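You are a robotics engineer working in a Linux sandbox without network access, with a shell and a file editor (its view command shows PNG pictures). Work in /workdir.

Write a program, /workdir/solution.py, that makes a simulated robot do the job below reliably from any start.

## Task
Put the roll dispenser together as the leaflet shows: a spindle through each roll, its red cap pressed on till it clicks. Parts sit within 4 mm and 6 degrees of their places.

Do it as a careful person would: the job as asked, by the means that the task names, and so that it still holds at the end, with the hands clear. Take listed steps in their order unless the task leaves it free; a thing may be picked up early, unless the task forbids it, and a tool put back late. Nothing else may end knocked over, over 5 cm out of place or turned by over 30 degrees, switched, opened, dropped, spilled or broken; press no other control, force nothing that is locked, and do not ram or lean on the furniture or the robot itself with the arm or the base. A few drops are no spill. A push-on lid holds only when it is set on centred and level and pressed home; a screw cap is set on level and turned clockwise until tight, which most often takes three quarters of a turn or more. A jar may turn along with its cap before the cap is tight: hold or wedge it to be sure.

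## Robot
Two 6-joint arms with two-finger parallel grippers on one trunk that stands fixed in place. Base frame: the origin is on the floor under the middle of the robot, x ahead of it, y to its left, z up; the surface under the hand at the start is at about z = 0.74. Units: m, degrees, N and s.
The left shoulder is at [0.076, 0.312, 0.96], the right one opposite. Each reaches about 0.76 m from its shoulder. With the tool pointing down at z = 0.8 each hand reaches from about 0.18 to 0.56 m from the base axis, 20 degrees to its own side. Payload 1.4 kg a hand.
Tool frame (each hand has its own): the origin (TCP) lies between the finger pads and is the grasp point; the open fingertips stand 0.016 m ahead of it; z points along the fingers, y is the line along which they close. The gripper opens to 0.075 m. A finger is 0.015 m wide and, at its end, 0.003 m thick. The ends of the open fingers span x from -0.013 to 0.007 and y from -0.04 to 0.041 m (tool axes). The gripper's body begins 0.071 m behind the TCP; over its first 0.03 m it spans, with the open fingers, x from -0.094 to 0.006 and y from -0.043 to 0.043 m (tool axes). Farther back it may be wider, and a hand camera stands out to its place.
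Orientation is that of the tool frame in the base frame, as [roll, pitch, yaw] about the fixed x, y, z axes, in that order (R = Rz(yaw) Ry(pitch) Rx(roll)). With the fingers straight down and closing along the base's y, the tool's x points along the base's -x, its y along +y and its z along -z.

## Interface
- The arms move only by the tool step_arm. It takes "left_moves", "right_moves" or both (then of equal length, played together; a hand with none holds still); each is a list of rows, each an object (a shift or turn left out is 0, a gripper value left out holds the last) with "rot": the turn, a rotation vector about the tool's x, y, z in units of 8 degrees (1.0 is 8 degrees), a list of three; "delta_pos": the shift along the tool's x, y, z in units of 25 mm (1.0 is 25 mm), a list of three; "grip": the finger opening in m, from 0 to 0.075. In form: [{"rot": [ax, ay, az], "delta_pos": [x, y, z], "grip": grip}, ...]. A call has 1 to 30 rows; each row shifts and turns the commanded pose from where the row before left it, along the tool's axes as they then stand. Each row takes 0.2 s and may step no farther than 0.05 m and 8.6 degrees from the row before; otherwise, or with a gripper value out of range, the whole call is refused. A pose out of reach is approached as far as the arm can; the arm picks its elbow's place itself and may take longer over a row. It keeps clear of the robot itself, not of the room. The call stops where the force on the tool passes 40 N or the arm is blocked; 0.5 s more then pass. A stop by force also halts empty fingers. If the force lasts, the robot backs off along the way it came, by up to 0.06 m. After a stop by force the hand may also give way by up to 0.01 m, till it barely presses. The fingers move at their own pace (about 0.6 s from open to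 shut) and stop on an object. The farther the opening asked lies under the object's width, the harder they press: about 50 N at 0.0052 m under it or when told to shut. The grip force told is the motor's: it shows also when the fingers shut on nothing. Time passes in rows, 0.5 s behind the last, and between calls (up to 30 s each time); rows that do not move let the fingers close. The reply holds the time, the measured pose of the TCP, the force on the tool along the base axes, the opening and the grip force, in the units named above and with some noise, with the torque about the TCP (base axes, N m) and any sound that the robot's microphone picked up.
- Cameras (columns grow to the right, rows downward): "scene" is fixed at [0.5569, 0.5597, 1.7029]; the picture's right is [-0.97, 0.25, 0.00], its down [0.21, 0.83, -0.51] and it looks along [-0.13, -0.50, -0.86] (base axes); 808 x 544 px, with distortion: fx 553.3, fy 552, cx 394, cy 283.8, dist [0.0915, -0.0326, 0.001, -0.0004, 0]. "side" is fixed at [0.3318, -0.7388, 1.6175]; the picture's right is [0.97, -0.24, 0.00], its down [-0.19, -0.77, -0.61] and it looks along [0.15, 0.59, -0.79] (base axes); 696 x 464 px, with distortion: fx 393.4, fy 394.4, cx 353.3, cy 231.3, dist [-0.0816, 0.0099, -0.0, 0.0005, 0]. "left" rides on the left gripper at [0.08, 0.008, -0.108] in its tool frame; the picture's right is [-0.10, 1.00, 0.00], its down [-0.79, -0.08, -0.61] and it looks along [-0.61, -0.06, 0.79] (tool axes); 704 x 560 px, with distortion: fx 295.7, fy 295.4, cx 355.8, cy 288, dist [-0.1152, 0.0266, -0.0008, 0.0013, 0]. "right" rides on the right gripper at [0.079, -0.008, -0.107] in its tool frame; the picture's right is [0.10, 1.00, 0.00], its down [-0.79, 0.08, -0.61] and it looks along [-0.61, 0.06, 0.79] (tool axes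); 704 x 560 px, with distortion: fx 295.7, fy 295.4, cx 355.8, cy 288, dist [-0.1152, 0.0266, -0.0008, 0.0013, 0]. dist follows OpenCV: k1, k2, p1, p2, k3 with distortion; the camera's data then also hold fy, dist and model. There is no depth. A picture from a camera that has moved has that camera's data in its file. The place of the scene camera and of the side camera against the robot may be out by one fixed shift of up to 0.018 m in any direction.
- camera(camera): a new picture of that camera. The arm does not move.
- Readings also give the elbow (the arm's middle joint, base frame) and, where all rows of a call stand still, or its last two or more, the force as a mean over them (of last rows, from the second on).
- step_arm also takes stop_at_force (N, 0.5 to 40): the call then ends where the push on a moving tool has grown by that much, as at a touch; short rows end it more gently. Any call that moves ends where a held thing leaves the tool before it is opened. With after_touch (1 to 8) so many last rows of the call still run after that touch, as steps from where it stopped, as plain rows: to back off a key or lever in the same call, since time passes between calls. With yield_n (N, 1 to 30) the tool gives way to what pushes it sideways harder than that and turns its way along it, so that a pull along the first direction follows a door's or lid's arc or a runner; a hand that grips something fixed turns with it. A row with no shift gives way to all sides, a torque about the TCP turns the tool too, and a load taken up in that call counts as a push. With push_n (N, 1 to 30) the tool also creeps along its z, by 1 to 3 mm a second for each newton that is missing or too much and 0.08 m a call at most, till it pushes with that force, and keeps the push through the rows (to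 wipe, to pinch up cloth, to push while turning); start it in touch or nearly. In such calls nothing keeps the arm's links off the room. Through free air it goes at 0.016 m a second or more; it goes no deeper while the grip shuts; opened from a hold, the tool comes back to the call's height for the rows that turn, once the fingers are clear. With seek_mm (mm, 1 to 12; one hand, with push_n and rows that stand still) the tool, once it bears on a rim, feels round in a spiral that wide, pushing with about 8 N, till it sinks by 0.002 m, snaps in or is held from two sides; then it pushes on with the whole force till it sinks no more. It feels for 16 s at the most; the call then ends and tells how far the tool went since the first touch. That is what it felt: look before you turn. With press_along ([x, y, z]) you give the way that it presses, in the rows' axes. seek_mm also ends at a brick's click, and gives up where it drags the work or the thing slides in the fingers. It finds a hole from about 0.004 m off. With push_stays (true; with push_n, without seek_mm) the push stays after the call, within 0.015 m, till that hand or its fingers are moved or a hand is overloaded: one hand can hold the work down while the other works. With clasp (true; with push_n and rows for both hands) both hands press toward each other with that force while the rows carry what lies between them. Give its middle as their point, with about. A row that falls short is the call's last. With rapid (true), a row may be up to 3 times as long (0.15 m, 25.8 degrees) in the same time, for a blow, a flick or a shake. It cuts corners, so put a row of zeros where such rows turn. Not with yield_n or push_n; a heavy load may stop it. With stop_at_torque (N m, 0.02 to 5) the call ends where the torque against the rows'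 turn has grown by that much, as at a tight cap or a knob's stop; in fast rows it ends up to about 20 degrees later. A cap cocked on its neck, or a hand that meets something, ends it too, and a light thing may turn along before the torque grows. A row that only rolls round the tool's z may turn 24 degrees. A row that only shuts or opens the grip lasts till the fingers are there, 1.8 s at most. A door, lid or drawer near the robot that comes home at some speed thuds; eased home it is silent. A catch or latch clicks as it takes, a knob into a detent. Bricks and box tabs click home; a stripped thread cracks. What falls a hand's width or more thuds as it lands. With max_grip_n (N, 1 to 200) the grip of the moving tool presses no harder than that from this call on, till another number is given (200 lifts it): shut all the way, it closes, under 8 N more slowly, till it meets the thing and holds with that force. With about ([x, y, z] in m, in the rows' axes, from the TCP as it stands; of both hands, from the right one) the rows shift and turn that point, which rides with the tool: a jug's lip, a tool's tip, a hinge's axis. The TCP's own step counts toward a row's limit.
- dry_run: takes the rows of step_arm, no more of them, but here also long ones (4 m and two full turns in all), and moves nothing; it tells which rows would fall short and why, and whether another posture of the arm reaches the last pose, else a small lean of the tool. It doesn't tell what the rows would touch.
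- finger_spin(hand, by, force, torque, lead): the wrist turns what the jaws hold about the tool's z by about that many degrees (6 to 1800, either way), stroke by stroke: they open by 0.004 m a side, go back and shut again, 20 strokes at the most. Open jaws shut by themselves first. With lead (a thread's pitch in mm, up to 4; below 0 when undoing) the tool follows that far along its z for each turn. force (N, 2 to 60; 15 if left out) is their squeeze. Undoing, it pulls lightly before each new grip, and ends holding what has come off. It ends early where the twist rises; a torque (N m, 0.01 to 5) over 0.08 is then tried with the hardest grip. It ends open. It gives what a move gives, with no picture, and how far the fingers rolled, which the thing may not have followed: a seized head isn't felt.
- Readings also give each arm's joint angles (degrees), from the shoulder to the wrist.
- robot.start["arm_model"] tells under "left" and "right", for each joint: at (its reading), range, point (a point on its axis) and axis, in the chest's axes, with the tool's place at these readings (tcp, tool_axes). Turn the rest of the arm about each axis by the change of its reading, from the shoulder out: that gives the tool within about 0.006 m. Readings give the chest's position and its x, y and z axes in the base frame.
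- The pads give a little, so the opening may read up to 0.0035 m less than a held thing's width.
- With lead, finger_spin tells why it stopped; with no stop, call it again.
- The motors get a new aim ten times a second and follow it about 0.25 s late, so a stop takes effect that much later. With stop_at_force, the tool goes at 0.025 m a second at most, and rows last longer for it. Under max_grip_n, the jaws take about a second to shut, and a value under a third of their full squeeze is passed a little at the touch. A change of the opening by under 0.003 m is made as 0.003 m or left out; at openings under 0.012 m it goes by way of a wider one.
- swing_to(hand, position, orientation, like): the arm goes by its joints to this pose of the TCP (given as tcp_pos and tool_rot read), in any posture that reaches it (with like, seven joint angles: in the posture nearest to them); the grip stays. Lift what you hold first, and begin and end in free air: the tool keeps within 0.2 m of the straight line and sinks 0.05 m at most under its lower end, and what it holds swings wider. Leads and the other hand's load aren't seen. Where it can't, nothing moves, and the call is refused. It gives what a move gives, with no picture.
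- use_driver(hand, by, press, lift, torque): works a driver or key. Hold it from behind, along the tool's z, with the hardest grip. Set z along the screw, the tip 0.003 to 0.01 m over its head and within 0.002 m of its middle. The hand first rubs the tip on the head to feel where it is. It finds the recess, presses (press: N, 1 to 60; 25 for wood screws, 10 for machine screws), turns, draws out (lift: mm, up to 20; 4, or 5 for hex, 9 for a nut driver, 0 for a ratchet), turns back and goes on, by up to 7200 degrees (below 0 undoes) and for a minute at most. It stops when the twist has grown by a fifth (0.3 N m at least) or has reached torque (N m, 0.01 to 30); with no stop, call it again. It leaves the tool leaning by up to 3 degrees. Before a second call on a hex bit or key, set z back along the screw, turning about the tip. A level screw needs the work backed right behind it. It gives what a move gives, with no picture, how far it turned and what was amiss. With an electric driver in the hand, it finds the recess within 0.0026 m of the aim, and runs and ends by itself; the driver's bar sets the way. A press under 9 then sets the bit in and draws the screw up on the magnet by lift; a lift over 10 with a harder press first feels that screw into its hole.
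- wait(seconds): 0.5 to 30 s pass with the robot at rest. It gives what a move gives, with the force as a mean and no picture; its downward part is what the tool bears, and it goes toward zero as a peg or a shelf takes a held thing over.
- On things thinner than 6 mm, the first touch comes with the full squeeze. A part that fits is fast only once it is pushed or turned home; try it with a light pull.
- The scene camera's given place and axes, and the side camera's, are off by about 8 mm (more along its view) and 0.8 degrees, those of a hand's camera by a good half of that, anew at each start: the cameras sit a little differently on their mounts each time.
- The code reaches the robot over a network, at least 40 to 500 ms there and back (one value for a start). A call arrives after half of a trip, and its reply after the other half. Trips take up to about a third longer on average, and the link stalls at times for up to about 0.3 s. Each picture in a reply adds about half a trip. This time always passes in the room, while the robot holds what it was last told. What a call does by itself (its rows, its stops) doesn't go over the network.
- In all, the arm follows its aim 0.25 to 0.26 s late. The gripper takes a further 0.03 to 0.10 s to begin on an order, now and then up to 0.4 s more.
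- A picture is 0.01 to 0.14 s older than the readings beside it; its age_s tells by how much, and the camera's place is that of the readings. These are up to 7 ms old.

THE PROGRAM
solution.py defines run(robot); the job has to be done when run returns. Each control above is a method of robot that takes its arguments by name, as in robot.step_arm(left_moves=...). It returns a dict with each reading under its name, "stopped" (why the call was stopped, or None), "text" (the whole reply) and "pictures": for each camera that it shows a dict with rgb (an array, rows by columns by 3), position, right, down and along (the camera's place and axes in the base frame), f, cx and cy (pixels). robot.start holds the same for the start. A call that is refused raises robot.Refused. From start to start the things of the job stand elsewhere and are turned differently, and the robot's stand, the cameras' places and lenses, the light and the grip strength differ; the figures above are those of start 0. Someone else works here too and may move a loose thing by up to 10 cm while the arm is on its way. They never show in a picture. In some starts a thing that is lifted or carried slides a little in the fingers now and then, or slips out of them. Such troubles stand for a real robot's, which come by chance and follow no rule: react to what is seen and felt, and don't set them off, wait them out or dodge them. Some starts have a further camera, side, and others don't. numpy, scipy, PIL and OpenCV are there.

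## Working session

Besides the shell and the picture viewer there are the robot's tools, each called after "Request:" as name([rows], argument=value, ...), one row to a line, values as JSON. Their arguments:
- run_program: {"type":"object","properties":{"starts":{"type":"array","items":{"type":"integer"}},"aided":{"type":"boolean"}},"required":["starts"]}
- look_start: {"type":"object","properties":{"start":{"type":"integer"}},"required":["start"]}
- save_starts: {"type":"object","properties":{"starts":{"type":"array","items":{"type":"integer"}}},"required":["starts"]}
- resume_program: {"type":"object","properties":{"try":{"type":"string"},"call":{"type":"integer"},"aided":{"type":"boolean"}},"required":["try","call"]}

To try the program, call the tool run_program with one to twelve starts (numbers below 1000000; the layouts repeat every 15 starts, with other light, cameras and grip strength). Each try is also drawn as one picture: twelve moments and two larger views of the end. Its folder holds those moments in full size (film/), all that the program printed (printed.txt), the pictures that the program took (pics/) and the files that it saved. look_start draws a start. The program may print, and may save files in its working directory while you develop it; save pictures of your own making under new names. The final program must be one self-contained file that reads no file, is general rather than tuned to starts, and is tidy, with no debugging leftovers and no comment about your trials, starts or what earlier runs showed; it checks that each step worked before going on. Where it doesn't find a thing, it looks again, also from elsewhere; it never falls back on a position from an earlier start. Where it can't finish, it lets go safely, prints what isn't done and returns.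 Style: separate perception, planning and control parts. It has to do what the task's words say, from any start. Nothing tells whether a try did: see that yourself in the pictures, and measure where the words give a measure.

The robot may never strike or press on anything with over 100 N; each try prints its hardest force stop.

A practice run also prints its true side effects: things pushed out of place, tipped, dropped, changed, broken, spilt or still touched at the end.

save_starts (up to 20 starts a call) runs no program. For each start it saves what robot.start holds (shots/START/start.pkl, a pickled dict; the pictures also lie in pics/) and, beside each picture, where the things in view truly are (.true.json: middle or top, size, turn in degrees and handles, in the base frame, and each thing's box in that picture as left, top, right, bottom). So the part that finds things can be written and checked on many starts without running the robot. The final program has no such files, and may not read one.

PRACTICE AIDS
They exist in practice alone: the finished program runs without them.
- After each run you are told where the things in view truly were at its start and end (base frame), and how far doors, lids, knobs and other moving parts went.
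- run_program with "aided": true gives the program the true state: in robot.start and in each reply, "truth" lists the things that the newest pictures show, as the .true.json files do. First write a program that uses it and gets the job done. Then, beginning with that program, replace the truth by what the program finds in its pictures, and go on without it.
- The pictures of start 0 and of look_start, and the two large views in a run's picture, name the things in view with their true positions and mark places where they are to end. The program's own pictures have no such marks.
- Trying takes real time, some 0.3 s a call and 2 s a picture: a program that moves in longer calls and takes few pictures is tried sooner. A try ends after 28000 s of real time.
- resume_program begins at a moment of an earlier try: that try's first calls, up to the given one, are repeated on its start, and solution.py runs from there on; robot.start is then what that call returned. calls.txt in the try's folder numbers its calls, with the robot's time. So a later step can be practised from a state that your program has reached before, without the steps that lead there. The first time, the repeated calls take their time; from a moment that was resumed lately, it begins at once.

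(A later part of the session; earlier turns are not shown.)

View /workdir/v/a.png

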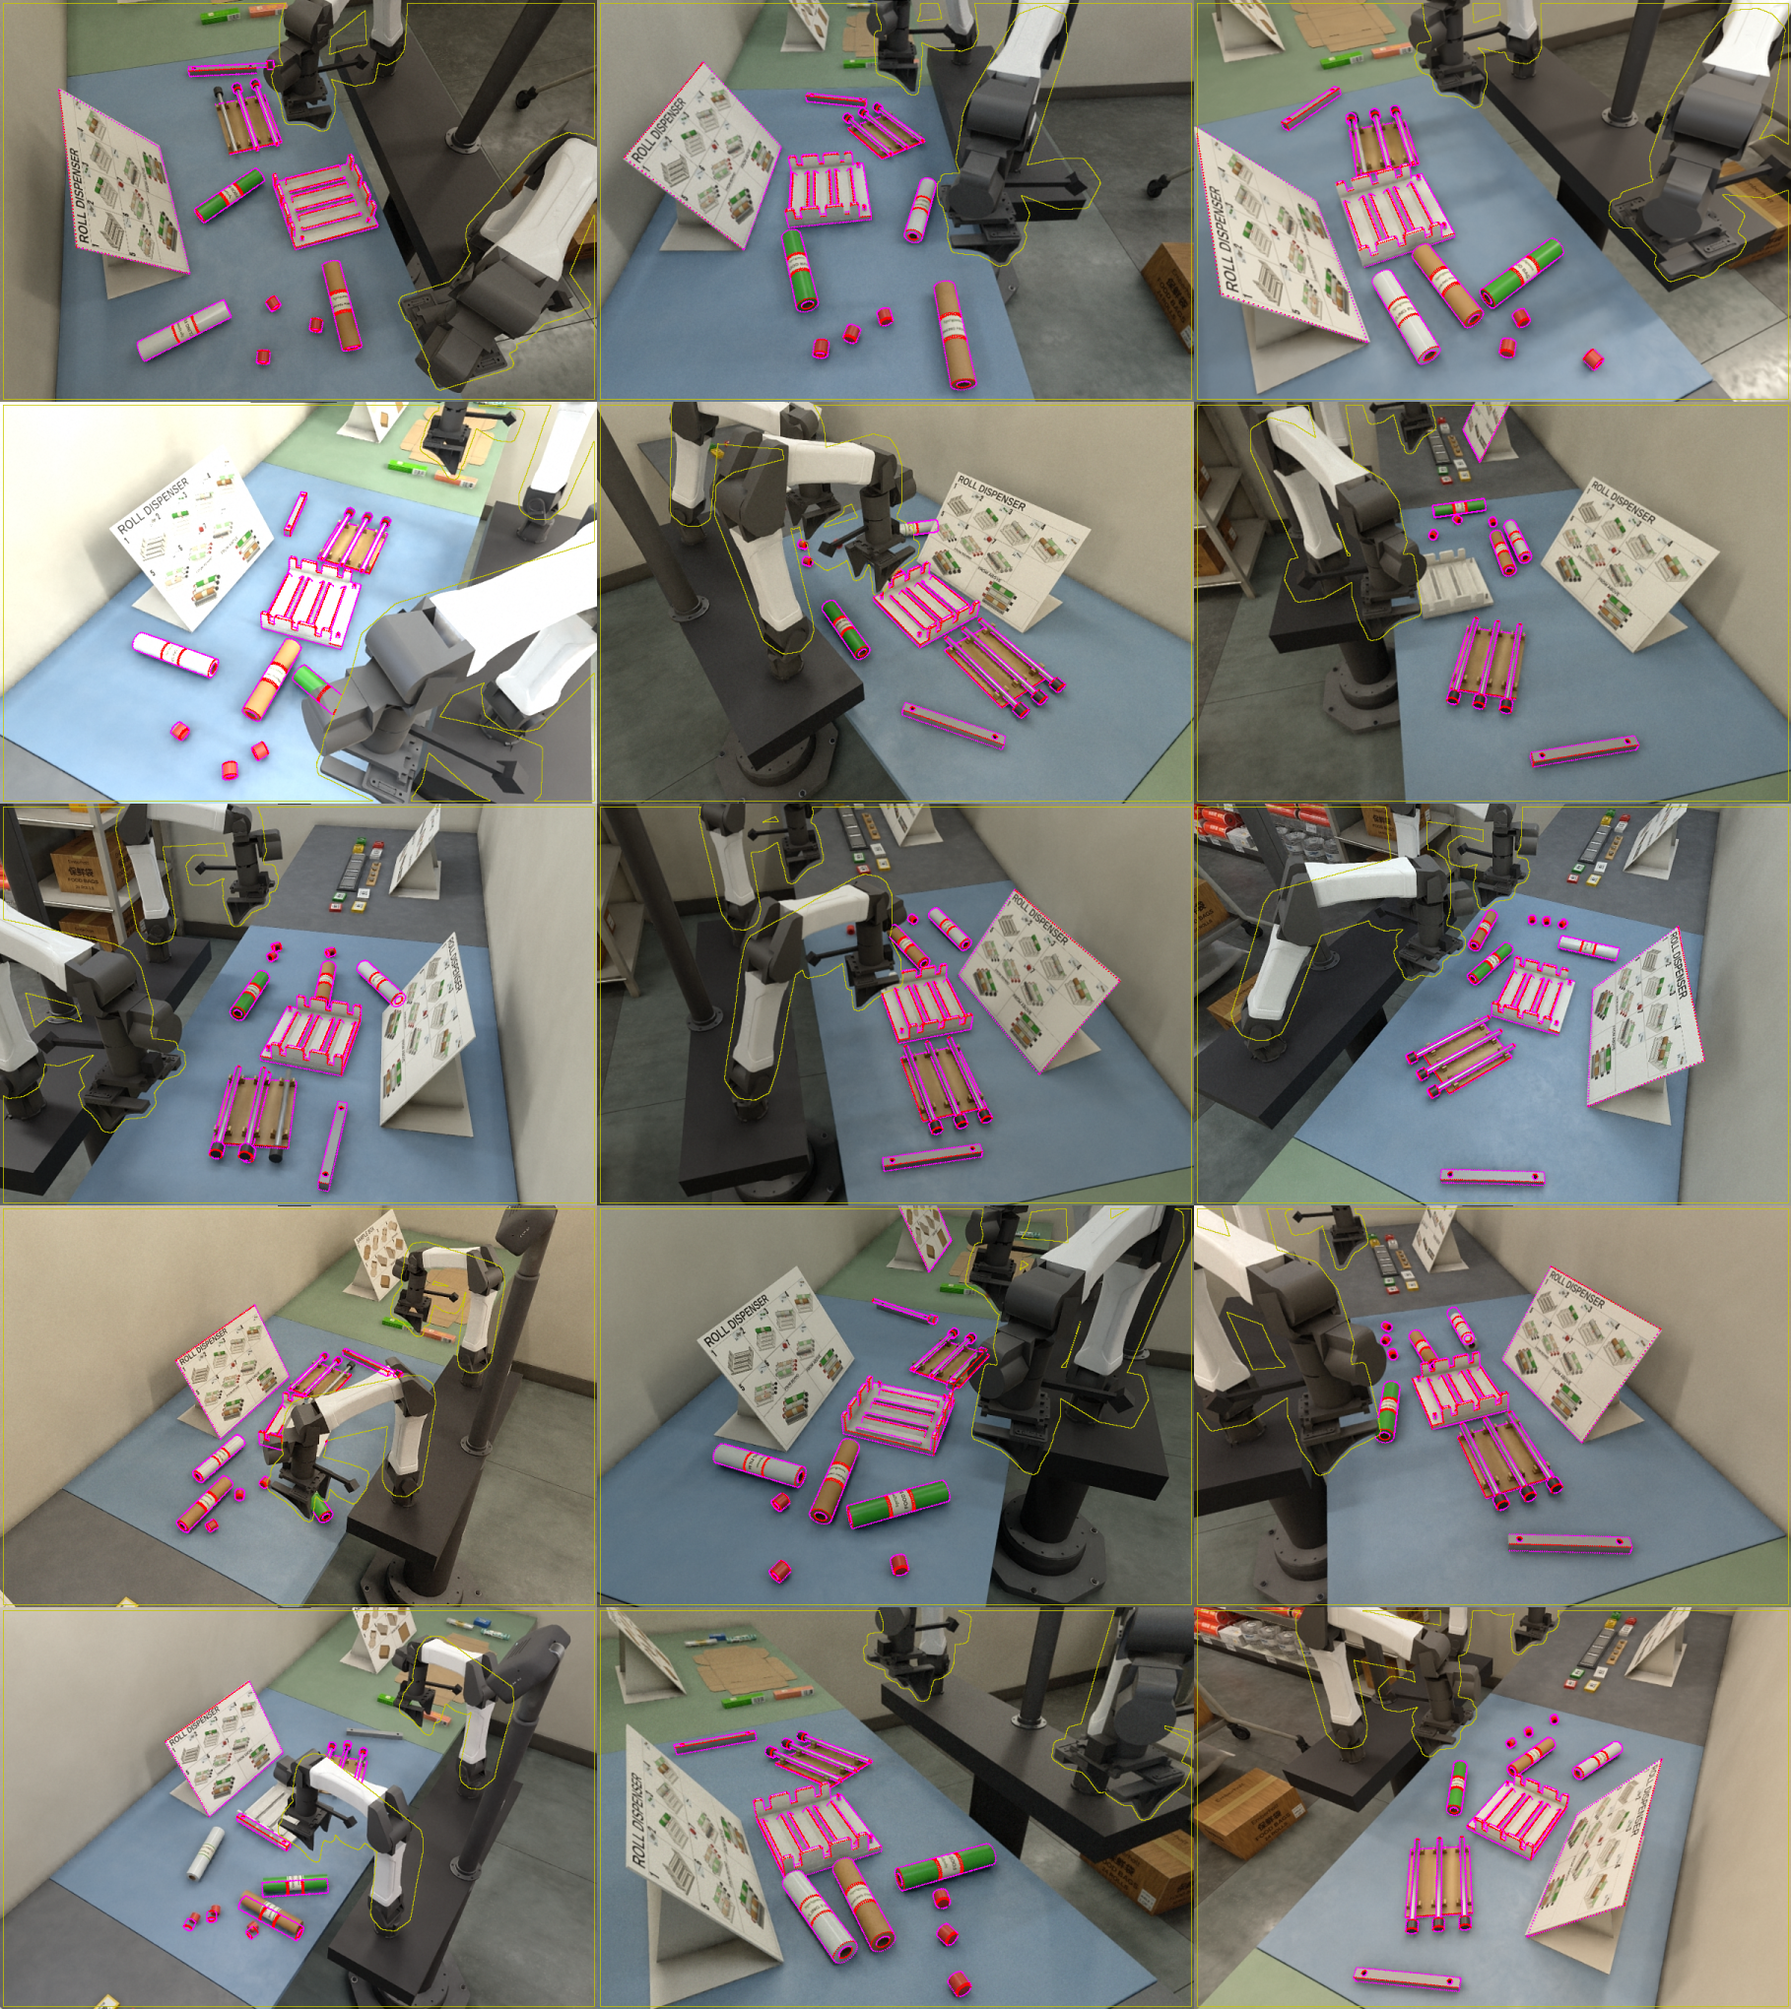

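```bash
cd /workdir; ls -la . src old runs; wc -l src/*.py; cat src/a_geom.py src/b_kin.py
```

```text
.:
total 188
drwxr-xr-x  9 agent agent   4096 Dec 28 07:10 .
drwxr-xr-x 22 root  root    4096 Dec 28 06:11 ..
-rw-r--r--  1 agent agent    894 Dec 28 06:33 crop.py
-rw-r--r--  1 agent agent   2530 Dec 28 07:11 dev.py
-rw-r--r--  1 agent agent   5398 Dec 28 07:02 finger.pkl
-rw-r--r--  1 agent agent 109119 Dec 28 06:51 fit4b.pkl
-rw-r--r--  1 agent agent    730 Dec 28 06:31 mont.py
-rw-r--r--  1 agent agent    457 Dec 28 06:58 mount2.pkl
drwxr-xr-x  2 agent agent   4096 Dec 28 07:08 old
drwxr-xr-x  2 agent agent   4096 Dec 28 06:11 pics
drwxr-xr-x  5 agent agent   4096 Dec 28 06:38 runs
drwxr-xr-x 17 agent agent   4096 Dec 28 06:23 shots
-rw-r--r--  1 agent agent   9241 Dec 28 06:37 solution.py
drwxr-xr-x  2 agent agent   4096 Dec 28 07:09 src
drwxr-xr-x  3 agent agent   4096 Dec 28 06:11 start0
-rw-r--r--  1 agent agent    489 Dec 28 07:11 t1.py
-rw-r--r--  1 agent agent    783 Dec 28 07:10 t2.py
drwxr-xr-x  2 agent agent   4096 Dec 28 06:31 v

old:
total 68
drwxr-xr-x 2 agent agent 4096 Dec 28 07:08 .
drwxr-xr-x 9 agent agent 4096 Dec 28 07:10 ..
-rw-r--r-- 1 agent agent 5717 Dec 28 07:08 c_shape.py
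-rw-r--r-- 1 agent agent 5496 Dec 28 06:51 eng.py
-rw-r--r-- 1 agent agent 1842 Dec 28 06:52 shapes_dev.py
-rw-r--r-- 1 agent agent  574 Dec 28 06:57 t1.py
-rw-r--r-- 1 agent agent 3127 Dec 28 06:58 t2.py
-rw-r--r-- 1 agent agent  693 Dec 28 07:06 t3.py
-rw-r--r-- 1 agent agent  297 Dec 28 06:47 t4.py
-rw-r--r-- 1 agent agent  397 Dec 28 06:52 t5.py
-rw-r--r-- 1 agent agent 1215 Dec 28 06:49 t6.py
-rw-r--r-- 1 agent agent  573 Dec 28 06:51 t7.py
-rw-r--r-- 1 agent agent 1764 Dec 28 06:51 t8.py
-rw-r--r-- 1 agent agent 2825 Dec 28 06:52 t9.py
-rw-r--r-- 1 agent agent 3780 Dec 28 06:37 x_cal.py

runs:
total 20
drwxr-xr-x 5 agent agent 4096 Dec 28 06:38 .
drwxr-xr-x 9 agent agent 4096 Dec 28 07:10 ..
drwxr-xr-x 3 agent agent 4096 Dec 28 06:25 002_start4
drwxr-xr-x 4 agent agent 4096 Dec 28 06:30 003_start4
drwxr-xr-x 4 agent agent 4096 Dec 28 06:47 004_start2

src:
total 64
drwxr-xr-x 2 agent agent  4096 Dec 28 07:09 .
drwxr-xr-x 9 agent agent  4096 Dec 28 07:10 ..
-rw-r--r-- 1 agent agent  3279 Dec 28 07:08 a_geom.py
-rw-r--r-- 1 agent agent  3425 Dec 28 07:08 b_kin.py
-rw-r--r-- 1 agent agent 13046 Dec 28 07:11 c_shape.py
-rw-r--r-- 1 agent agent  7056 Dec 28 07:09 d_belief.py
-rw-r--r-- 1 agent agent 10194 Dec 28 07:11 e_view.py
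-rw-r--r-- 1 agent agent 11590 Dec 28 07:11 f_eyes.py
  126 src/a_geom.py
   74 src/b_kin.py
  243 src/c_shape.py
  151 src/d_belief.py
  179 src/e_view.py
  224 src/f_eyes.py
  997 total
"""Assembles the roll dispenser: three rolls, three spindles, three caps and the guide bar.

The parts of this file: geometry, kinematics, shapes, perception, planning, control, the job.
Lengths are in metres and angles in radians; poses are 4 x 4 matrices in the base frame.
"""
import functools
import itertools
from collections import namedtuple

import cv2
import numpy as np
from scipy.spatial import ConvexHull
from scipy.spatial.transform import Rotation

# ======================================================================================
# Geometry
# ======================================================================================
MM = 0.001
DEG = np.pi / 180
EX, EY, EZ = np.eye(3)
TABLE = 0.74
norm = np.linalg.norm


def unit(v):
    v = np.asarray(v, float)
    return v / np.maximum(norm(v, axis=-1, keepdims=True), 1e-12)


def turn(vector):
    """Rotation matrix of a rotation vector."""
    return cv2.Rodrigues(np.asarray(vector, float))[0]


def turn_vector(R):
    return Rotation.from_matrix(R).as_rotvec()


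def pose(p=(0, 0, 0), R=None):
    T = np.eye(4)
    T[:3, 3] = p
    if R is not None:
        T[:3, :3] = R
    return T


def spun(vector):
    return pose(R=turn(vector))


def flat_pose(x, y, z, yaw):
    return pose((x, y, z), turn(EZ * yaw))


def inverse(T):
    return pose(-T[:3, :3].T @ T[:3, 3], T[:3, :3].T)


def apply(T, points):
    return np.asarray(points) @ T[:3, :3].T + T[:3, 3]


def shifted(T, shift):
    T = np.array(T)
    T[..., :3, 3] += shift
    return T


def nudged(T, twist):
    """T shifted by twist[:3] and turned about its own origin by twist[3:] (outer axes)."""
    return pose(T[:3, 3] + twist[:3], turn(twist[3:]) @ T[:3, :3])


def twist_between(A, B):
    """The twist with nudged(A, twist) == B."""
    return np.r_[B[:3, 3] - A[:3, 3], turn_vector(B[:3, :3] @ A[:3, :3].T)]


def twist_turn(R):
    """The matrix that turns both halves of a twist."""
    return np.kron(np.eye(2), R)


def twist_carry(lever):
    """The matrix that gives a rigid body's twist at a point that lies by the lever from its origin."""
    M = np.eye(6)
    M[:3, 3:] = np.cross(np.eye(3), lever).T
    return M


def spread(shift, angle):
    """Covariance of a twist from standard deviations in mm and degrees (one or three of each)."""
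    return np.diag(np.r_[np.ones(3) * shift * MM, np.ones(3) * angle * DEG] ** 2)


def heading(T):
    return np.arctan2(T[1, 0], T[0, 0])


def levelled(T):
    """A round thing's pose, rolled about its x axis till its y axis is level."""
    across = np.cross(EZ, T[:3, 0])
    if norm(across) < 0.05:
        return T
    return pose(T[:3, 3], np.c_[T[:3, 0], unit(across), np.cross(T[:3, 0], unit(across))])


def wrap(angle, period=2 * np.pi):
    return (angle + period / 2) % period - period / 2


def ramp(value, low, high):
    return np.clip((value - low) / (high - low), 0, 1)


def lattice(*axes):
    return np.array(list(itertools.product(*axes)), float)


def line_of_poses(A, B, step, angle_step=6 * DEG):
    """Evenly spaced poses from A (left out) to B."""
    twist = twist_between(A, B)
    count = max(1, int(np.ceil(max(norm(twist[:3]) / step, norm(twist[3:]) / angle_step))))
    return [nudged(A, twist * k / count) for k in range(1, count + 1)]


# ======================================================================================
# Kinematics
# ======================================================================================
SIDE = {'left': 1.0, 'right': -1.0}
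HANDS = tuple(SIDE)
OTHER = {'left': 'right', 'right': 'left'}
SHOULDER_OFFSET, UPPER_ARM, FOREARM, WRIST_DROP = 0.02, 0.264, (0.245, 0.06), 0.074
ELBOW_KINK = np.arctan2(FOREARM[1], FOREARM[0])
WRIST_IN_TOOL = np.array([-0.044, 0.0, -0.1663])
TOOL_DOWN = np.diag([-1.0, 1.0, -1.0])
JOINT_LOW = np.array([-110, -60, 2, -88, -88, -118]) * DEG
JOINT_HIGH = np.array([110, 118, 175, 88, 88, 118]) * DEG
OPEN = 0.075


def shoulder(hand):
    return np.array([0.06, 0.3 * SIDE[hand], 0.96])


def chain(q):
    """The tool's pose, and a point on and the direction of each joint's axis, seen from the shoulder."""
    R = turn(EZ * q[0])
    pitch_axis = R[:, 1]
    points = [np.zeros(3), R[:, 0] * SHOULDER_OFFSET]
    R = R @ turn(EY * q[1])
    points.append(points[-1] + R[:, 2] * UPPER_ARM)
    R = R @ turn(EY * (q[2] - np.pi / 2))
    points.append(points[-1] + R[:, 0] * FOREARM[0] + R[:, 2] * FOREARM[1])
    R = R @ turn(EY * (q[3] - np.pi / 2))
    wrist, yaw_axis = points[-1] - R[:, 2] * WRIST_DROP, R[:, 0]
    R = R @ turn(EX * q[4])
    roll_axis = R[:, 2]
    R = R @ turn(EZ * q[5]) @ TOOL_DOWN
    axes = [EZ, pitch_axis, pitch_axis, pitch_axis, yaw_axis, roll_axis]
    return pose(wrist - R @ WRIST_IN_TOOL, R), np.array(points + [wrist, wrist]), np.array(axes)


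def solve_joints(T):
    """Joint angles for one pose or a stack of poses seen from the shoulder (elbow straight if too far)."""
    R = T[..., :3, :3]
    w = T[..., :3, 3] + R @ WRIST_IN_TOOL
    q1 = np.arctan2(w[..., 1], w[..., 0])
    out = np.stack([np.cos(q1), np.sin(q1), 0 * q1], -1)
    up = -R[..., :, 2]
    q5 = np.arcsin(np.clip(-(up * np.cross(EZ, out)).sum(-1), -1, 1))
    lean = np.arctan2((up * out).sum(-1), up[..., 2])
    yaw_axis = out * np.cos(lean)[..., None] - EZ * np.sin(lean)[..., None]
    q6 = np.arctan2((-R[..., :, 0] * np.cross(up, yaw_axis)).sum(-1), (-R[..., :, 0] * yaw_axis).sum(-1))
    r = np.hypot(w[..., 0], w[..., 1]) - SHOULDER_OFFSET + WRIST_DROP * np.sin(lean)
    z = w[..., 2] + WRIST_DROP * np.cos(lean)
    fore = np.hypot(*FOREARM)
    bend = np.arccos(np.clip((r * r + z * z - UPPER_ARM ** 2 - fore ** 2) / (2 * UPPER_ARM * fore), -1, 1))
    q2 = np.arctan2(r, z) - np.arctan2(fore * np.sin(bend), UPPER_ARM + fore * np.cos(bend))
    q3 = bend + ELBOW_KINK
    return np.stack([q1, q2, q3, lean + np.pi - q2 - q3, q5, q6], -1)


def joint_room(q):
    """How far the joints stay from their limits and the elbow from being straight."""
    return np.minimum(np.minimum(q - JOINT_LOW, JOINT_HIGH - q).min(-1), (q[..., 2] - ELBOW_KINK - 14 * DEG) / 2)


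def arm_balls(points):
    """Centres and radii of balls that cover an arm down to its wrist."""
    chainline = [(points[1], points[2], 6, 0.045), (points[2], points[3], 6, 0.045), (points[3], points[4], 3, 0.045)]
    return (np.vstack([np.linspace(a, b, count) for a, b, count, _ in chainline]),
            np.concatenate([np.full(count, radius) for _, _, count, radius in chainline]))


def tool_turn(azimuth=0.0, lean=0.0, spin=0.0):
    """Fingers down, spun about their axis, then leant outward along the given azimuth."""
    return turn(EZ * azimuth) @ turn(EY * -lean) @ turn(EZ * spin) @ TOOL_DOWN
```

```bash
cd /workdir; cat src/c_shape.py src/d_belief.py
```

```text
# ======================================================================================
# Shapes of the parts and of the gripper (drawn in mm)
# ======================================================================================
PALE, GREY, DARK, RED, GREEN, BROWN = range(6)
Outline = namedtuple('Outline', 'point tangent outward colour')


class Shape:
    """Convex pieces (for hiding and for clearance) and the edges that a camera can see."""

    def __init__(self, spacing=3.0):
        self.spacing = spacing * MM
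        self.corners, self.creases, self.tubes, self.patches = [], [], [], []

    def bulk(self, corners):
        """A convex piece whose edges are not looked for."""
        self.corners.append(np.array(corners, float) * MM)
        return self

    def hull(self, corners, colour):
        """A convex piece with sharp edges."""
        corners = self.bulk(corners).corners[-1]
        planes = self.planes_of(corners)
        touches = np.abs(corners @ planes[:, :3].T + planes[:, 3]) < 1e-7
        for i, j in itertools.combinations(range(len(corners)), 2):
            normals = planes[touches[i] & touches[j], :3]
            if len(normals) == 2 and normals[0] @ normals[1] < 0.9:
                for point in self.along(corners[i], corners[j]):
                    self.creases.append((point, unit(corners[j] - corners[i]), *normals, colour, True))
        return self

    def prism(self, xs, section, colour):
        return self.hull([(x, y, z) for x in xs for y, z in section], colour)

    def turned(self, profile, T=np.eye(4)):
        """A round piece about T's x axis: (x, radius, colour from there on), outside to the left of the line."""
        colours = [entry[2] for entry in profile]
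        profile = np.array([entry[:2] for entry in profile], float) * MM
        steps = unit(np.diff(profile, axis=0))
        normals = np.c_[-steps[:, 1], steps[:, 0]]
        origin, axis = T[:3, 3], T[:3, 0]

        def spokes(count):
            angles = np.arange(count) * 2 * np.pi / count
            return np.outer(np.cos(angles), T[:3, 1]) + np.outer(np.sin(angles), T[:3, 2])
        for (x, r), before, after, colour in zip(profile[1:-1], normals, normals[1:], colours[1:]):
            for spoke in spokes(20 if r < 7 * MM else 36):
                self.creases.append((origin + x * axis + r * spoke, np.cross(axis, spoke), before[0] * axis
                                     + before[1] * spoke, after[0] * axis + after[1] * spoke, colour, False))
        for (x0, r0), (x1, r1), colour in zip(profile, profile[1:], colours):
            if r0 == r1 and x1 > x0:
                self.tubes.append((self.along(origin + x0 * axis, origin + x1 * axis), axis, r0, colour))
        widest = profile[profile[:, 1] == profile[:, 1].max()][[0, -1]]
        return self.bulk(np.vstack([origin + x * axis + r * spokes(12) for x, r in widest]) / MM)

    def patch(self, xs, ys, zs, colour):
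        """Points inside the thing that show this colour from all sides."""
        self.patches.append((lattice(xs, ys, zs) * MM, colour))
        return self

    def along(self, a, b):
        count = max(1, int(norm(b - a) / self.spacing + 0.37))
        return a + np.outer((np.arange(count) + 0.5) / count, b - a)

    @staticmethod
    def planes_of(corners):
        planes = ConvexHull(corners).equations
        return planes[np.unique(planes.round(6) + 0.0, axis=0, return_index=True)[1]]

    def done(self):
        """Packs the pieces into one array and drops the edges where two of them join."""
        planes = [self.planes_of(corners) for corners in self.corners]
        self.planes = np.array([np.resize(p, (max(map(len, planes)), 4)) for p in planes])
        self.low, self.high = np.vstack(self.corners).min(0), np.vstack(self.corners).max(0)
        if self.creases:
            point, tangent, n1, n2, colour, may_join = (np.array(c) for c in zip(*self.creases))
            apart = 0.3 * MM * unit(n1 - n2)
            keep = ~may_join | (np.minimum(self.distance(point + apart), self.distance(point - apart)) > -0.05 * MM)
            self.creases = [c[keep] for c in (point, tangent, n1, n2, colour)]
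        return self

    def skin(self, spacing):
        """Points on the pieces' faces, about this far apart."""
        points = []
        for corners in self.corners:
            for face in corners[ConvexHull(corners).simplices]:
                count = int(norm(face - np.roll(face, 1, 0), axis=1).max() / spacing * 1.5) + 2
                shares = lattice(*[np.linspace(0, 1, count)] * 2)
                shares = shares[shares.sum(1) < 1.001]
                points.append(face[0] + shares @ (face[1:] - face[0]))
        points = np.vstack(self.corners + points)
        first = np.unique(np.round(points / spacing), axis=0, return_index=True)[1]
        return np.unique(np.vstack(self.corners + [points[first]]), axis=0)

    def distance(self, points):
        """Distance of points from the nearest piece (never too large; below zero inside)."""
        flat = self.planes.reshape(-1, 4)
        heights = points @ flat[:, :3].T + flat[:, 3]
        return heights.reshape(len(points), *self.planes.shape[:2]).max(2).min(1)

    def gap(self, points, far=0.03):
        """The least distance of any of the points, or far if none is that near."""
        near = points[((points > self.low - far) & (points < self.high + far)).all(1)]
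        return min(far, self.distance(near).min()) if len(near) else far

    def hides(self, points, eye, grown=-0.3 * MM):
        """Which points lie behind a piece as seen from the eye."""
        rays = eye - points
        cuts = (np.array([self.low - 3 * MM, self.high + 3 * MM])[:, None] - points) / np.where(rays == 0, 1e-9, rays)
        hidden = np.maximum(cuts.min(0).max(1), 0) < np.minimum(cuts.max(0).min(1), 1)
        flat = self.planes.reshape(-1, 4)
        size = (hidden.sum(), *self.planes.shape[:2])
        height = (points[hidden] @ flat[:, :3].T + flat[:, 3] - grown).reshape(size)
        slope = (rays[hidden] @ flat[:, :3].T).reshape(size)
        cut = -height / np.where(np.abs(slope) < 1e-9, 1e-9, slope)
        enter = np.where(slope <= -1e-9, cut, 0).max(2)
        leave = np.where(slope > -1e-9, cut, 1).min(2)
        hidden[hidden] = (np.maximum(enter, 0) < leave).any(1)
        return hidden

    def outline(self, eye):
        """The edge points that show from the eye; outward is zero for edges inside the silhouette."""
        point, tangent, n1, n2, colour = self.creases
        view = unit(eye - point)
        facing = np.sort(np.c_[(view * n1).sum(1), (view * n2).sum(1)])
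        rim = facing[:, 0] < 0
        seen = np.where(rim, facing[:, 1] > 0.05, facing[:, 0] > 0.1)
        parts = [(point[seen], tangent[seen], (unit(n1 + n2) * rim[:, None])[seen], colour[seen])]
        for centres, axis, radius, colour in self.tubes:
            toward = eye - centres[0] - axis * (axis @ (eye - centres[0]))
            ratio = radius / norm(toward)
            for sign in (1, -1) if ratio < 0.9 else ():
                out = ratio * unit(toward) + sign * np.sqrt(1 - ratio ** 2) * np.cross(axis, unit(toward))
                same = np.ones((len(centres), 1))
                parts.append((centres + radius * out, same * axis, same * out, np.full(len(centres), colour)))
        edges = Outline(*(np.concatenate(c) for c in zip(*parts)))
        return subset(edges, ~self.hides(edges.point, eye))


def subset(edges, keep):
    return Outline(*(column[keep] for column in edges))


UPRIGHT = turn(EY * -np.pi / 2)
CRADLES = (0.076, 0.016, -0.044)
AXIS_HEIGHT, WALL, PLATE_TOP, PEG_ROW = 0.035, 0.113, 0.013, -0.089
SPINDLE_HALF, KNOB_FACE, CAP_HALF = 0.133, 0.111, 0.012


def frame_shape(tb=13.0, zs=28.4, pz=31.0, za=24.1, f=9.5, g=13.0):
    """Origin under the plate's middle, x toward the knobs, y away from the pegs."""
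    shape = Shape(4.0).hull(lattice((-113, 113), (-104, 104), (0, tb)), PALE)
    ends = [-74] + [y / MM + d for y in CRADLES[::-1] for d in (-7.5, 7.5)] + [104]
    for side in (1, -1):
        xs = (side * 105, side * 113)
        shape.hull(lattice(xs, (-74, 104), (tb, zs)), PALE)
        for a, b in zip(ends[::2], ends[1::2]):
            shape.prism(xs, [(a, zs), (b, zs), (b, 54), (b - 4, 58), (a + 4, 58), (a, 54)], PALE)
        shape.turned([(tb, 4, GREY), (pz - 3, 4, GREY), (pz, 2.3, GREY), (pz, 0, GREY)],
                     pose((side * 0.09, PEG_ROW, 0), UPRIGHT))
        for y in CRADLES:
            shape.prism((-80, 80), [(y / MM + side * d, z) for d, z in [(f, tb), (20, za), (24.1, za), (g, tb)]], PALE)
    return shape.patch((-107, 0, 107), range(-60, 101, 32), [12], PALE).patch(range(-99, 100, 33), [-95], [12], PALE).done()


def roll_shape(colour, core=12.0, label=26.0, s1=23.5, s2=21.0):
    band = [(-label, 22, PALE)] * (colour != PALE) + [(-s1, 22, GREEN), (-s2, 22, PALE), (s2, 22, GREEN),
                                                      (s1, 22, PALE)] + [(label, 22, colour)] * (colour != PALE)
    profile = [(-70, core, BROWN), (-100, core, BROWN), (-100, 22, colour), *band, (100, 22, colour),
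               (100, core, BROWN), (70, core, BROWN)]
    return Shape().turned(profile).patch((-92, -65, -38, 38, 65, 92), (-14, 14), [0], colour).done()


def spindle_shape(r=6.0, tl=4.6, k=111.0, kr=13.6):
    """x points from the tip to the knob."""
    shape = Shape().turned([(-133, 0, GREY), (-133, 3.1, GREY), (-133 + tl, r, GREY), (k, r, GREY)])
    shape.turned([(k, r, DARK), (k, kr - 1, DARK), (k + 1, kr, DARK), (132, kr, DARK), (133, kr - 1, DARK),
                  (133, 0, DARK)])
    return shape.patch(range(-125, 101, 25), [0], [0], GREY).patch((117, 127), (-7, 7), [0], DARK).done()


def cap_shape(r=13.8, bore=7.0, ch=1.8):
    """x points out of the bore."""
    profile = [(-12, 0), (-12, r - ch), (ch - 12, r), (12, r), (12, bore), (0, bore)]
    return Shape().turned([(x, radius, RED) for x, radius in profile]).patch((-8, 8), (-9, 0, 9), [0], RED).done()


def bar_shape(hx=90.0, hr=5.0):
    shape = Shape(4.0).hull(lattice((-110, 110), (-10, 10), (-11, 11)), GREY)
    for x, side in itertools.product((-hx, hx), (1, -1)):
        hole = pose((x * MM, 0, 0), turn(EY * side * np.pi / 2))
        shape.turned([(11, hr + 1, GREY), (11, hr, GREY), (6, hr, GREY)], hole).corners.pop()
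    return shape.patch(range(-105, 106, 30), (-5, 5), [0], GREY).done()


def rest_shape(t=5.0):
    """Origin under the board's middle, x toward the spindles' knobs."""
    shape = Shape(4.0).hull(lattice((-100, 100), (-80, 80), (0, t)), BROWN)
    for x, y, side in itertools.product((-80, 80), (-60, 0, 60), (1, -1)):
        section = [(2, t), (2, 15), (12, 24), (16, 22), (16, t)]
        shape.bulk([(x + dx, y + side * dy, z) for dx in (-6, 6) for dy, z in section])
    return shape.patch(range(-90, 91, 45), (-75, -30, 30, 75), [t], BROWN).done()


def leaflet_shape(w=210.0, run=150.0, h=265.0, depth=193.0):
    """Origin under the middle of the sheet's lower edge, y to the back."""
    shape = Shape(8.0).prism((-w, w), [(0, 0), (1, 0), (run + 1, h), (run, h)], PALE)
    shape.bulk([(x, y, z) for x in (5 - w, w - 5) for y, z in [(10, 0), (depth, 0), (run * 0.8 + 8, h * 0.8)]])
    for share in (0.04, 0.3, 0.6):
        shape.patch(range(-195, 196, 65), [run * share], [h * share], PALE)
    return shape.done()


FINGER_FRONT = [(6.1, 23.0, -48), (6.1, 14.6, -28), (5.3, 7.6, -9), (6, 4.9, 4), (6, 2.7, 16), (6, 0, 16)]
FINGER_BACK = [(-5.4, 0, 16), (-21.8, 0.15, -3), (-40.5, 1.6, -23)]


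@functools.lru_cache(maxsize=None)
def gripper_shape(opening):
    """The hand in the tool frame with its camera as the last piece; opening in whole mm."""
    sections = [(16, -6, 2.7), (-9, -28, 7.6), (-30, -48, 15.5), (-50, -92, 24), (-72, -94, 24)]
    shape = Shape()
    for side, pair in itertools.product((1, -1), zip(sections, sections[1:])):
        shape.bulk([(x, side * (opening / 2 + y), z) for z, back, thick in pair for x in (back, 6) for y in (0, thick)])
    shape.bulk(lattice((-94, 8), (-45, 45), (-101, -72))).bulk(lattice((-10, 8), (-45, 45), (-72, -63)))
    shape.bulk([(-44 + 34 * np.cos(a), 34 * np.sin(a), z) for a in np.arange(8) * np.pi / 4 for z in (-101, -170)])
    return shape.bulk([*lattice([-12], (-6, 6), (-138, -120)), *lattice((66, 104), (-24, 24), (-138, -94))]).done()


class FingerEdges:
    """The fingers' silhouette, which shows a hand's camera where it sits on the hand."""

    def __init__(self, opening):
        line = np.array(FINGER_FRONT + FINGER_BACK) * MM + EY * opening / 2
        pairs = [(a * (1, side, 1), b * (1, side, 1), side) for side in (1, -1) for a, b in zip(line, line[1:])]
        self.parts = [(p, unit(b - a), side) for a, b, side in pairs for p in Shape(2.0).along(a, b)]

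    def outline(self, eye):
        point, tangent, side = (np.array(c) for c in zip(*self.parts))
        outward = unit(np.cross(tangent, eye - point)) * side[:, None]
        return Outline(point, tangent, outward, np.full(len(point), DARK))


# ======================================================================================
# Perception: the estimate of where everything is
# ======================================================================================
ROLLS = ('green roll', 'white roll', 'brown roll')
SPINDLES = ('spindle 1', 'spindle 2', 'spindle 3')
CAPS = ('cap 1', 'cap 2', 'cap 3')
THINGS = ('frame', 'rest', *ROLLS, *SPINDLES, 'leaflet', 'bar', *CAPS)
FIXED_CAMERAS = ('scene', 'side')
ARM_SLACK = spread(0.9, 0.13)


def make_shapes():
    return {'frame': frame_shape(), 'rest': rest_shape(), 'bar': bar_shape(), 'leaflet': leaflet_shape(),
            **dict(zip(ROLLS, map(roll_shape, (GREEN, PALE, BROWN)))),
            **dict.fromkeys(SPINDLES, spindle_shape()), **dict.fromkeys(CAPS, cap_shape())}


class Belief:
    """A tree of uncertain poses with one joint covariance (an iterated Kalman filter).

    Each arm has a shoulder, offsets of its joints' readings, some slack at the tool, which is
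    forgotten as the arm moves, and a camera. A thing hangs on the table, a hand or another thing.
    """

    def __init__(self):
        names = [f'{part} {hand}' for hand in HANDS for part in ('shoulder', 'joints', 'camera')]
        names += [*HANDS, *THINGS, *(f'camera {name}' for name in FIXED_CAMERAS)]
        self.slot = {name: slice(6 * k, 6 * k + 6) for k, name in enumerate(names)}
        self.cov = np.zeros((6 * len(names),) * 2)
        self.parent, self.local, self.read_joints = {}, {}, {}
        self.opening = dict.fromkeys(HANDS, OPEN)
        self.shapes = make_shapes()
        for hand in HANDS:
            self.put(f'shoulder {hand}', None, pose(shoulder(hand)), spread(3, 0.4))
            self.put(f'joints {hand}', f'shoulder {hand}', np.zeros(6), np.eye(6) * (2.2 * DEG) ** 2)
            self.put(hand, f'joints {hand}', np.eye(4), ARM_SLACK)

    def put(self, name, parent, local, cov):
        """Sets a pose anew, with its covariance in the parent's axes."""
        slot = self.slot[name]
        self.parent[name], self.local[name] = parent, local
        self.cov[slot], self.cov[:, slot] = 0, 0
        self.cov[slot, slot] = cov

    def hang(self, name, parent, cov):
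        """Hands a thing over to another parent where it is."""
        self.put(name, parent, inverse(self.pose(parent)) @ self.pose(name), cov)

    def loosen(self, name, cov):
        self.cov[self.slot[name], self.slot[name]] += cov

    def forget(self, name):
        """What hangs on a forgotten thing is known again once that is found."""
        self.parent.pop(name, None)

    def knows(self, name):
        return name is None or name in self.parent and self.knows(self.parent[name])

    def known(self):
        return [name for name in THINGS if self.knows(name)]

    def children(self, name):
        return [child for child in self.known() if self.parent[child] == name]

    def set_reading(self, hand, tool):
        """Takes the tool's pose as the motors tell it."""
        q = solve_joints(shifted(tool, -shoulder(hand)))
        way = norm((q - self.read_joints.get(hand, q)) * (1, 1, 1, 0.5, 0.5, 0.2))
        self.read_joints[hand] = q
        if way > 0.1 * DEG:
            kept, slot = 0.9 * np.exp(-way / 0.25), self.slot[hand]
            self.local[hand] = nudged(np.eye(4), kept * twist_between(np.eye(4), self.local[hand]))
            self.cov[slot] *= kept
            self.cov[:, slot] *= kept
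            self.loosen(hand, (1 - kept ** 2) * ARM_SLACK)
            self.loosen(f'joints {hand}', np.eye(6) * min(way, 0.5) * (0.04 * DEG) ** 2)

    def joints(self, hand):
        return self.read_joints[hand] + self.local[f'joints {hand}']

    def step(self, name):
        """A pose in its parent's frame, and the twist of it that each of its six states gives."""
        if not name.startswith('joints'):
            return self.local[name], np.eye(6)
        T, points, axes = chain(self.joints(name.split()[1]))
        return T, np.vstack([np.cross(axes, T[:3, 3] - points).T, axes.T])

    def pose(self, name):
        return np.eye(4) if name is None else self.pose(self.parent[name]) @ self.step(name)[0]

    def locate(self, name):
        """A pose in the base frame, and its twist as a linear function of the state."""
        if name is None:
            return np.eye(4), np.zeros((6, len(self.cov)))
        outer, J = self.locate(self.parent[name])
        local, own = self.step(name)
        T = outer @ local
        J = twist_carry(T[:3, 3] - outer[:3, 3]) @ J
        J[:, self.slot[name]] += twist_turn(outer[:3, :3]) @ own
        return T, J

    def relative(self, name, base):
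        """The same, seen from another pose of the tree."""
        (T, J), (B, K) = self.locate(name), self.locate(base)
        return inverse(B) @ T, twist_turn(B[:3, :3].T) @ (J - twist_carry(T[:3, 3] - B[:3, 3]) @ K)

    def expected(self, name, base):
        T, H = self.relative(name, base)
        return T, H @ self.cov @ H.T

    def surprise(self, name, camera, sighting):
        """Squared Mahalanobis distance of a sighting from what is expected."""
        T, cov = self.expected(name, camera)
        miss = sighting.weights @ twist_between(T, sighting.pose) + sighting.rest
        return miss @ np.linalg.solve(sighting.weights @ cov @ sighting.weights.T + np.eye(6), miss)

    def learn(self, name, camera, sighting):
        before, change = dict(self.local), np.zeros(len(self.cov))
        for _ in range(3):
            T, H = self.relative(name, camera)
            H = sighting.weights @ H
            miss = sighting.weights @ twist_between(T, sighting.pose) + sighting.rest
            gain = np.linalg.solve(H @ self.cov @ H.T + np.eye(6), H @ self.cov).T
            change = gain @ (miss + H @ change)
            for key, value in before.items():
                step = change[self.slot[key]]
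                self.local[key] = value + step if value.ndim == 1 else nudged(value, step)
        self.cov -= gain @ H @ self.cov
        self.cov = (self.cov + self.cov.T) / 2

    # ---- the arms as they truly stand ----
    def joints_for(self, hand, tools):
        """True joint angles that bring the tool to these poses, and the room that they leave."""
        q = solve_joints(inverse(self.pose(f'shoulder {hand}')) @ np.asarray(tools) @ inverse(self.local[hand]))
        return q, np.minimum(joint_room(q - self.local[f'joints {hand}']), (q[..., 2] - ELBOW_KINK - 10 * DEG) / 2)

    def tool_at(self, hand, q):
        return self.pose(f'shoulder {hand}') @ chain(q)[0] @ self.local[hand]

    def reading_at(self, hand, q):
        """What the motors tell of the tool's pose at these true joint angles."""
        return shifted(chain(q - self.local[f'joints {hand}'])[0], shoulder(hand))

    def balls(self, hand, q=None):
        centres, radii = arm_balls(chain(self.joints(hand) if q is None else q)[1])
        return apply(self.pose(f'shoulder {hand}'), centres), radii

    def gripper(self, hand):
        return gripper_shape(round(self.opening[hand] / MM))
```

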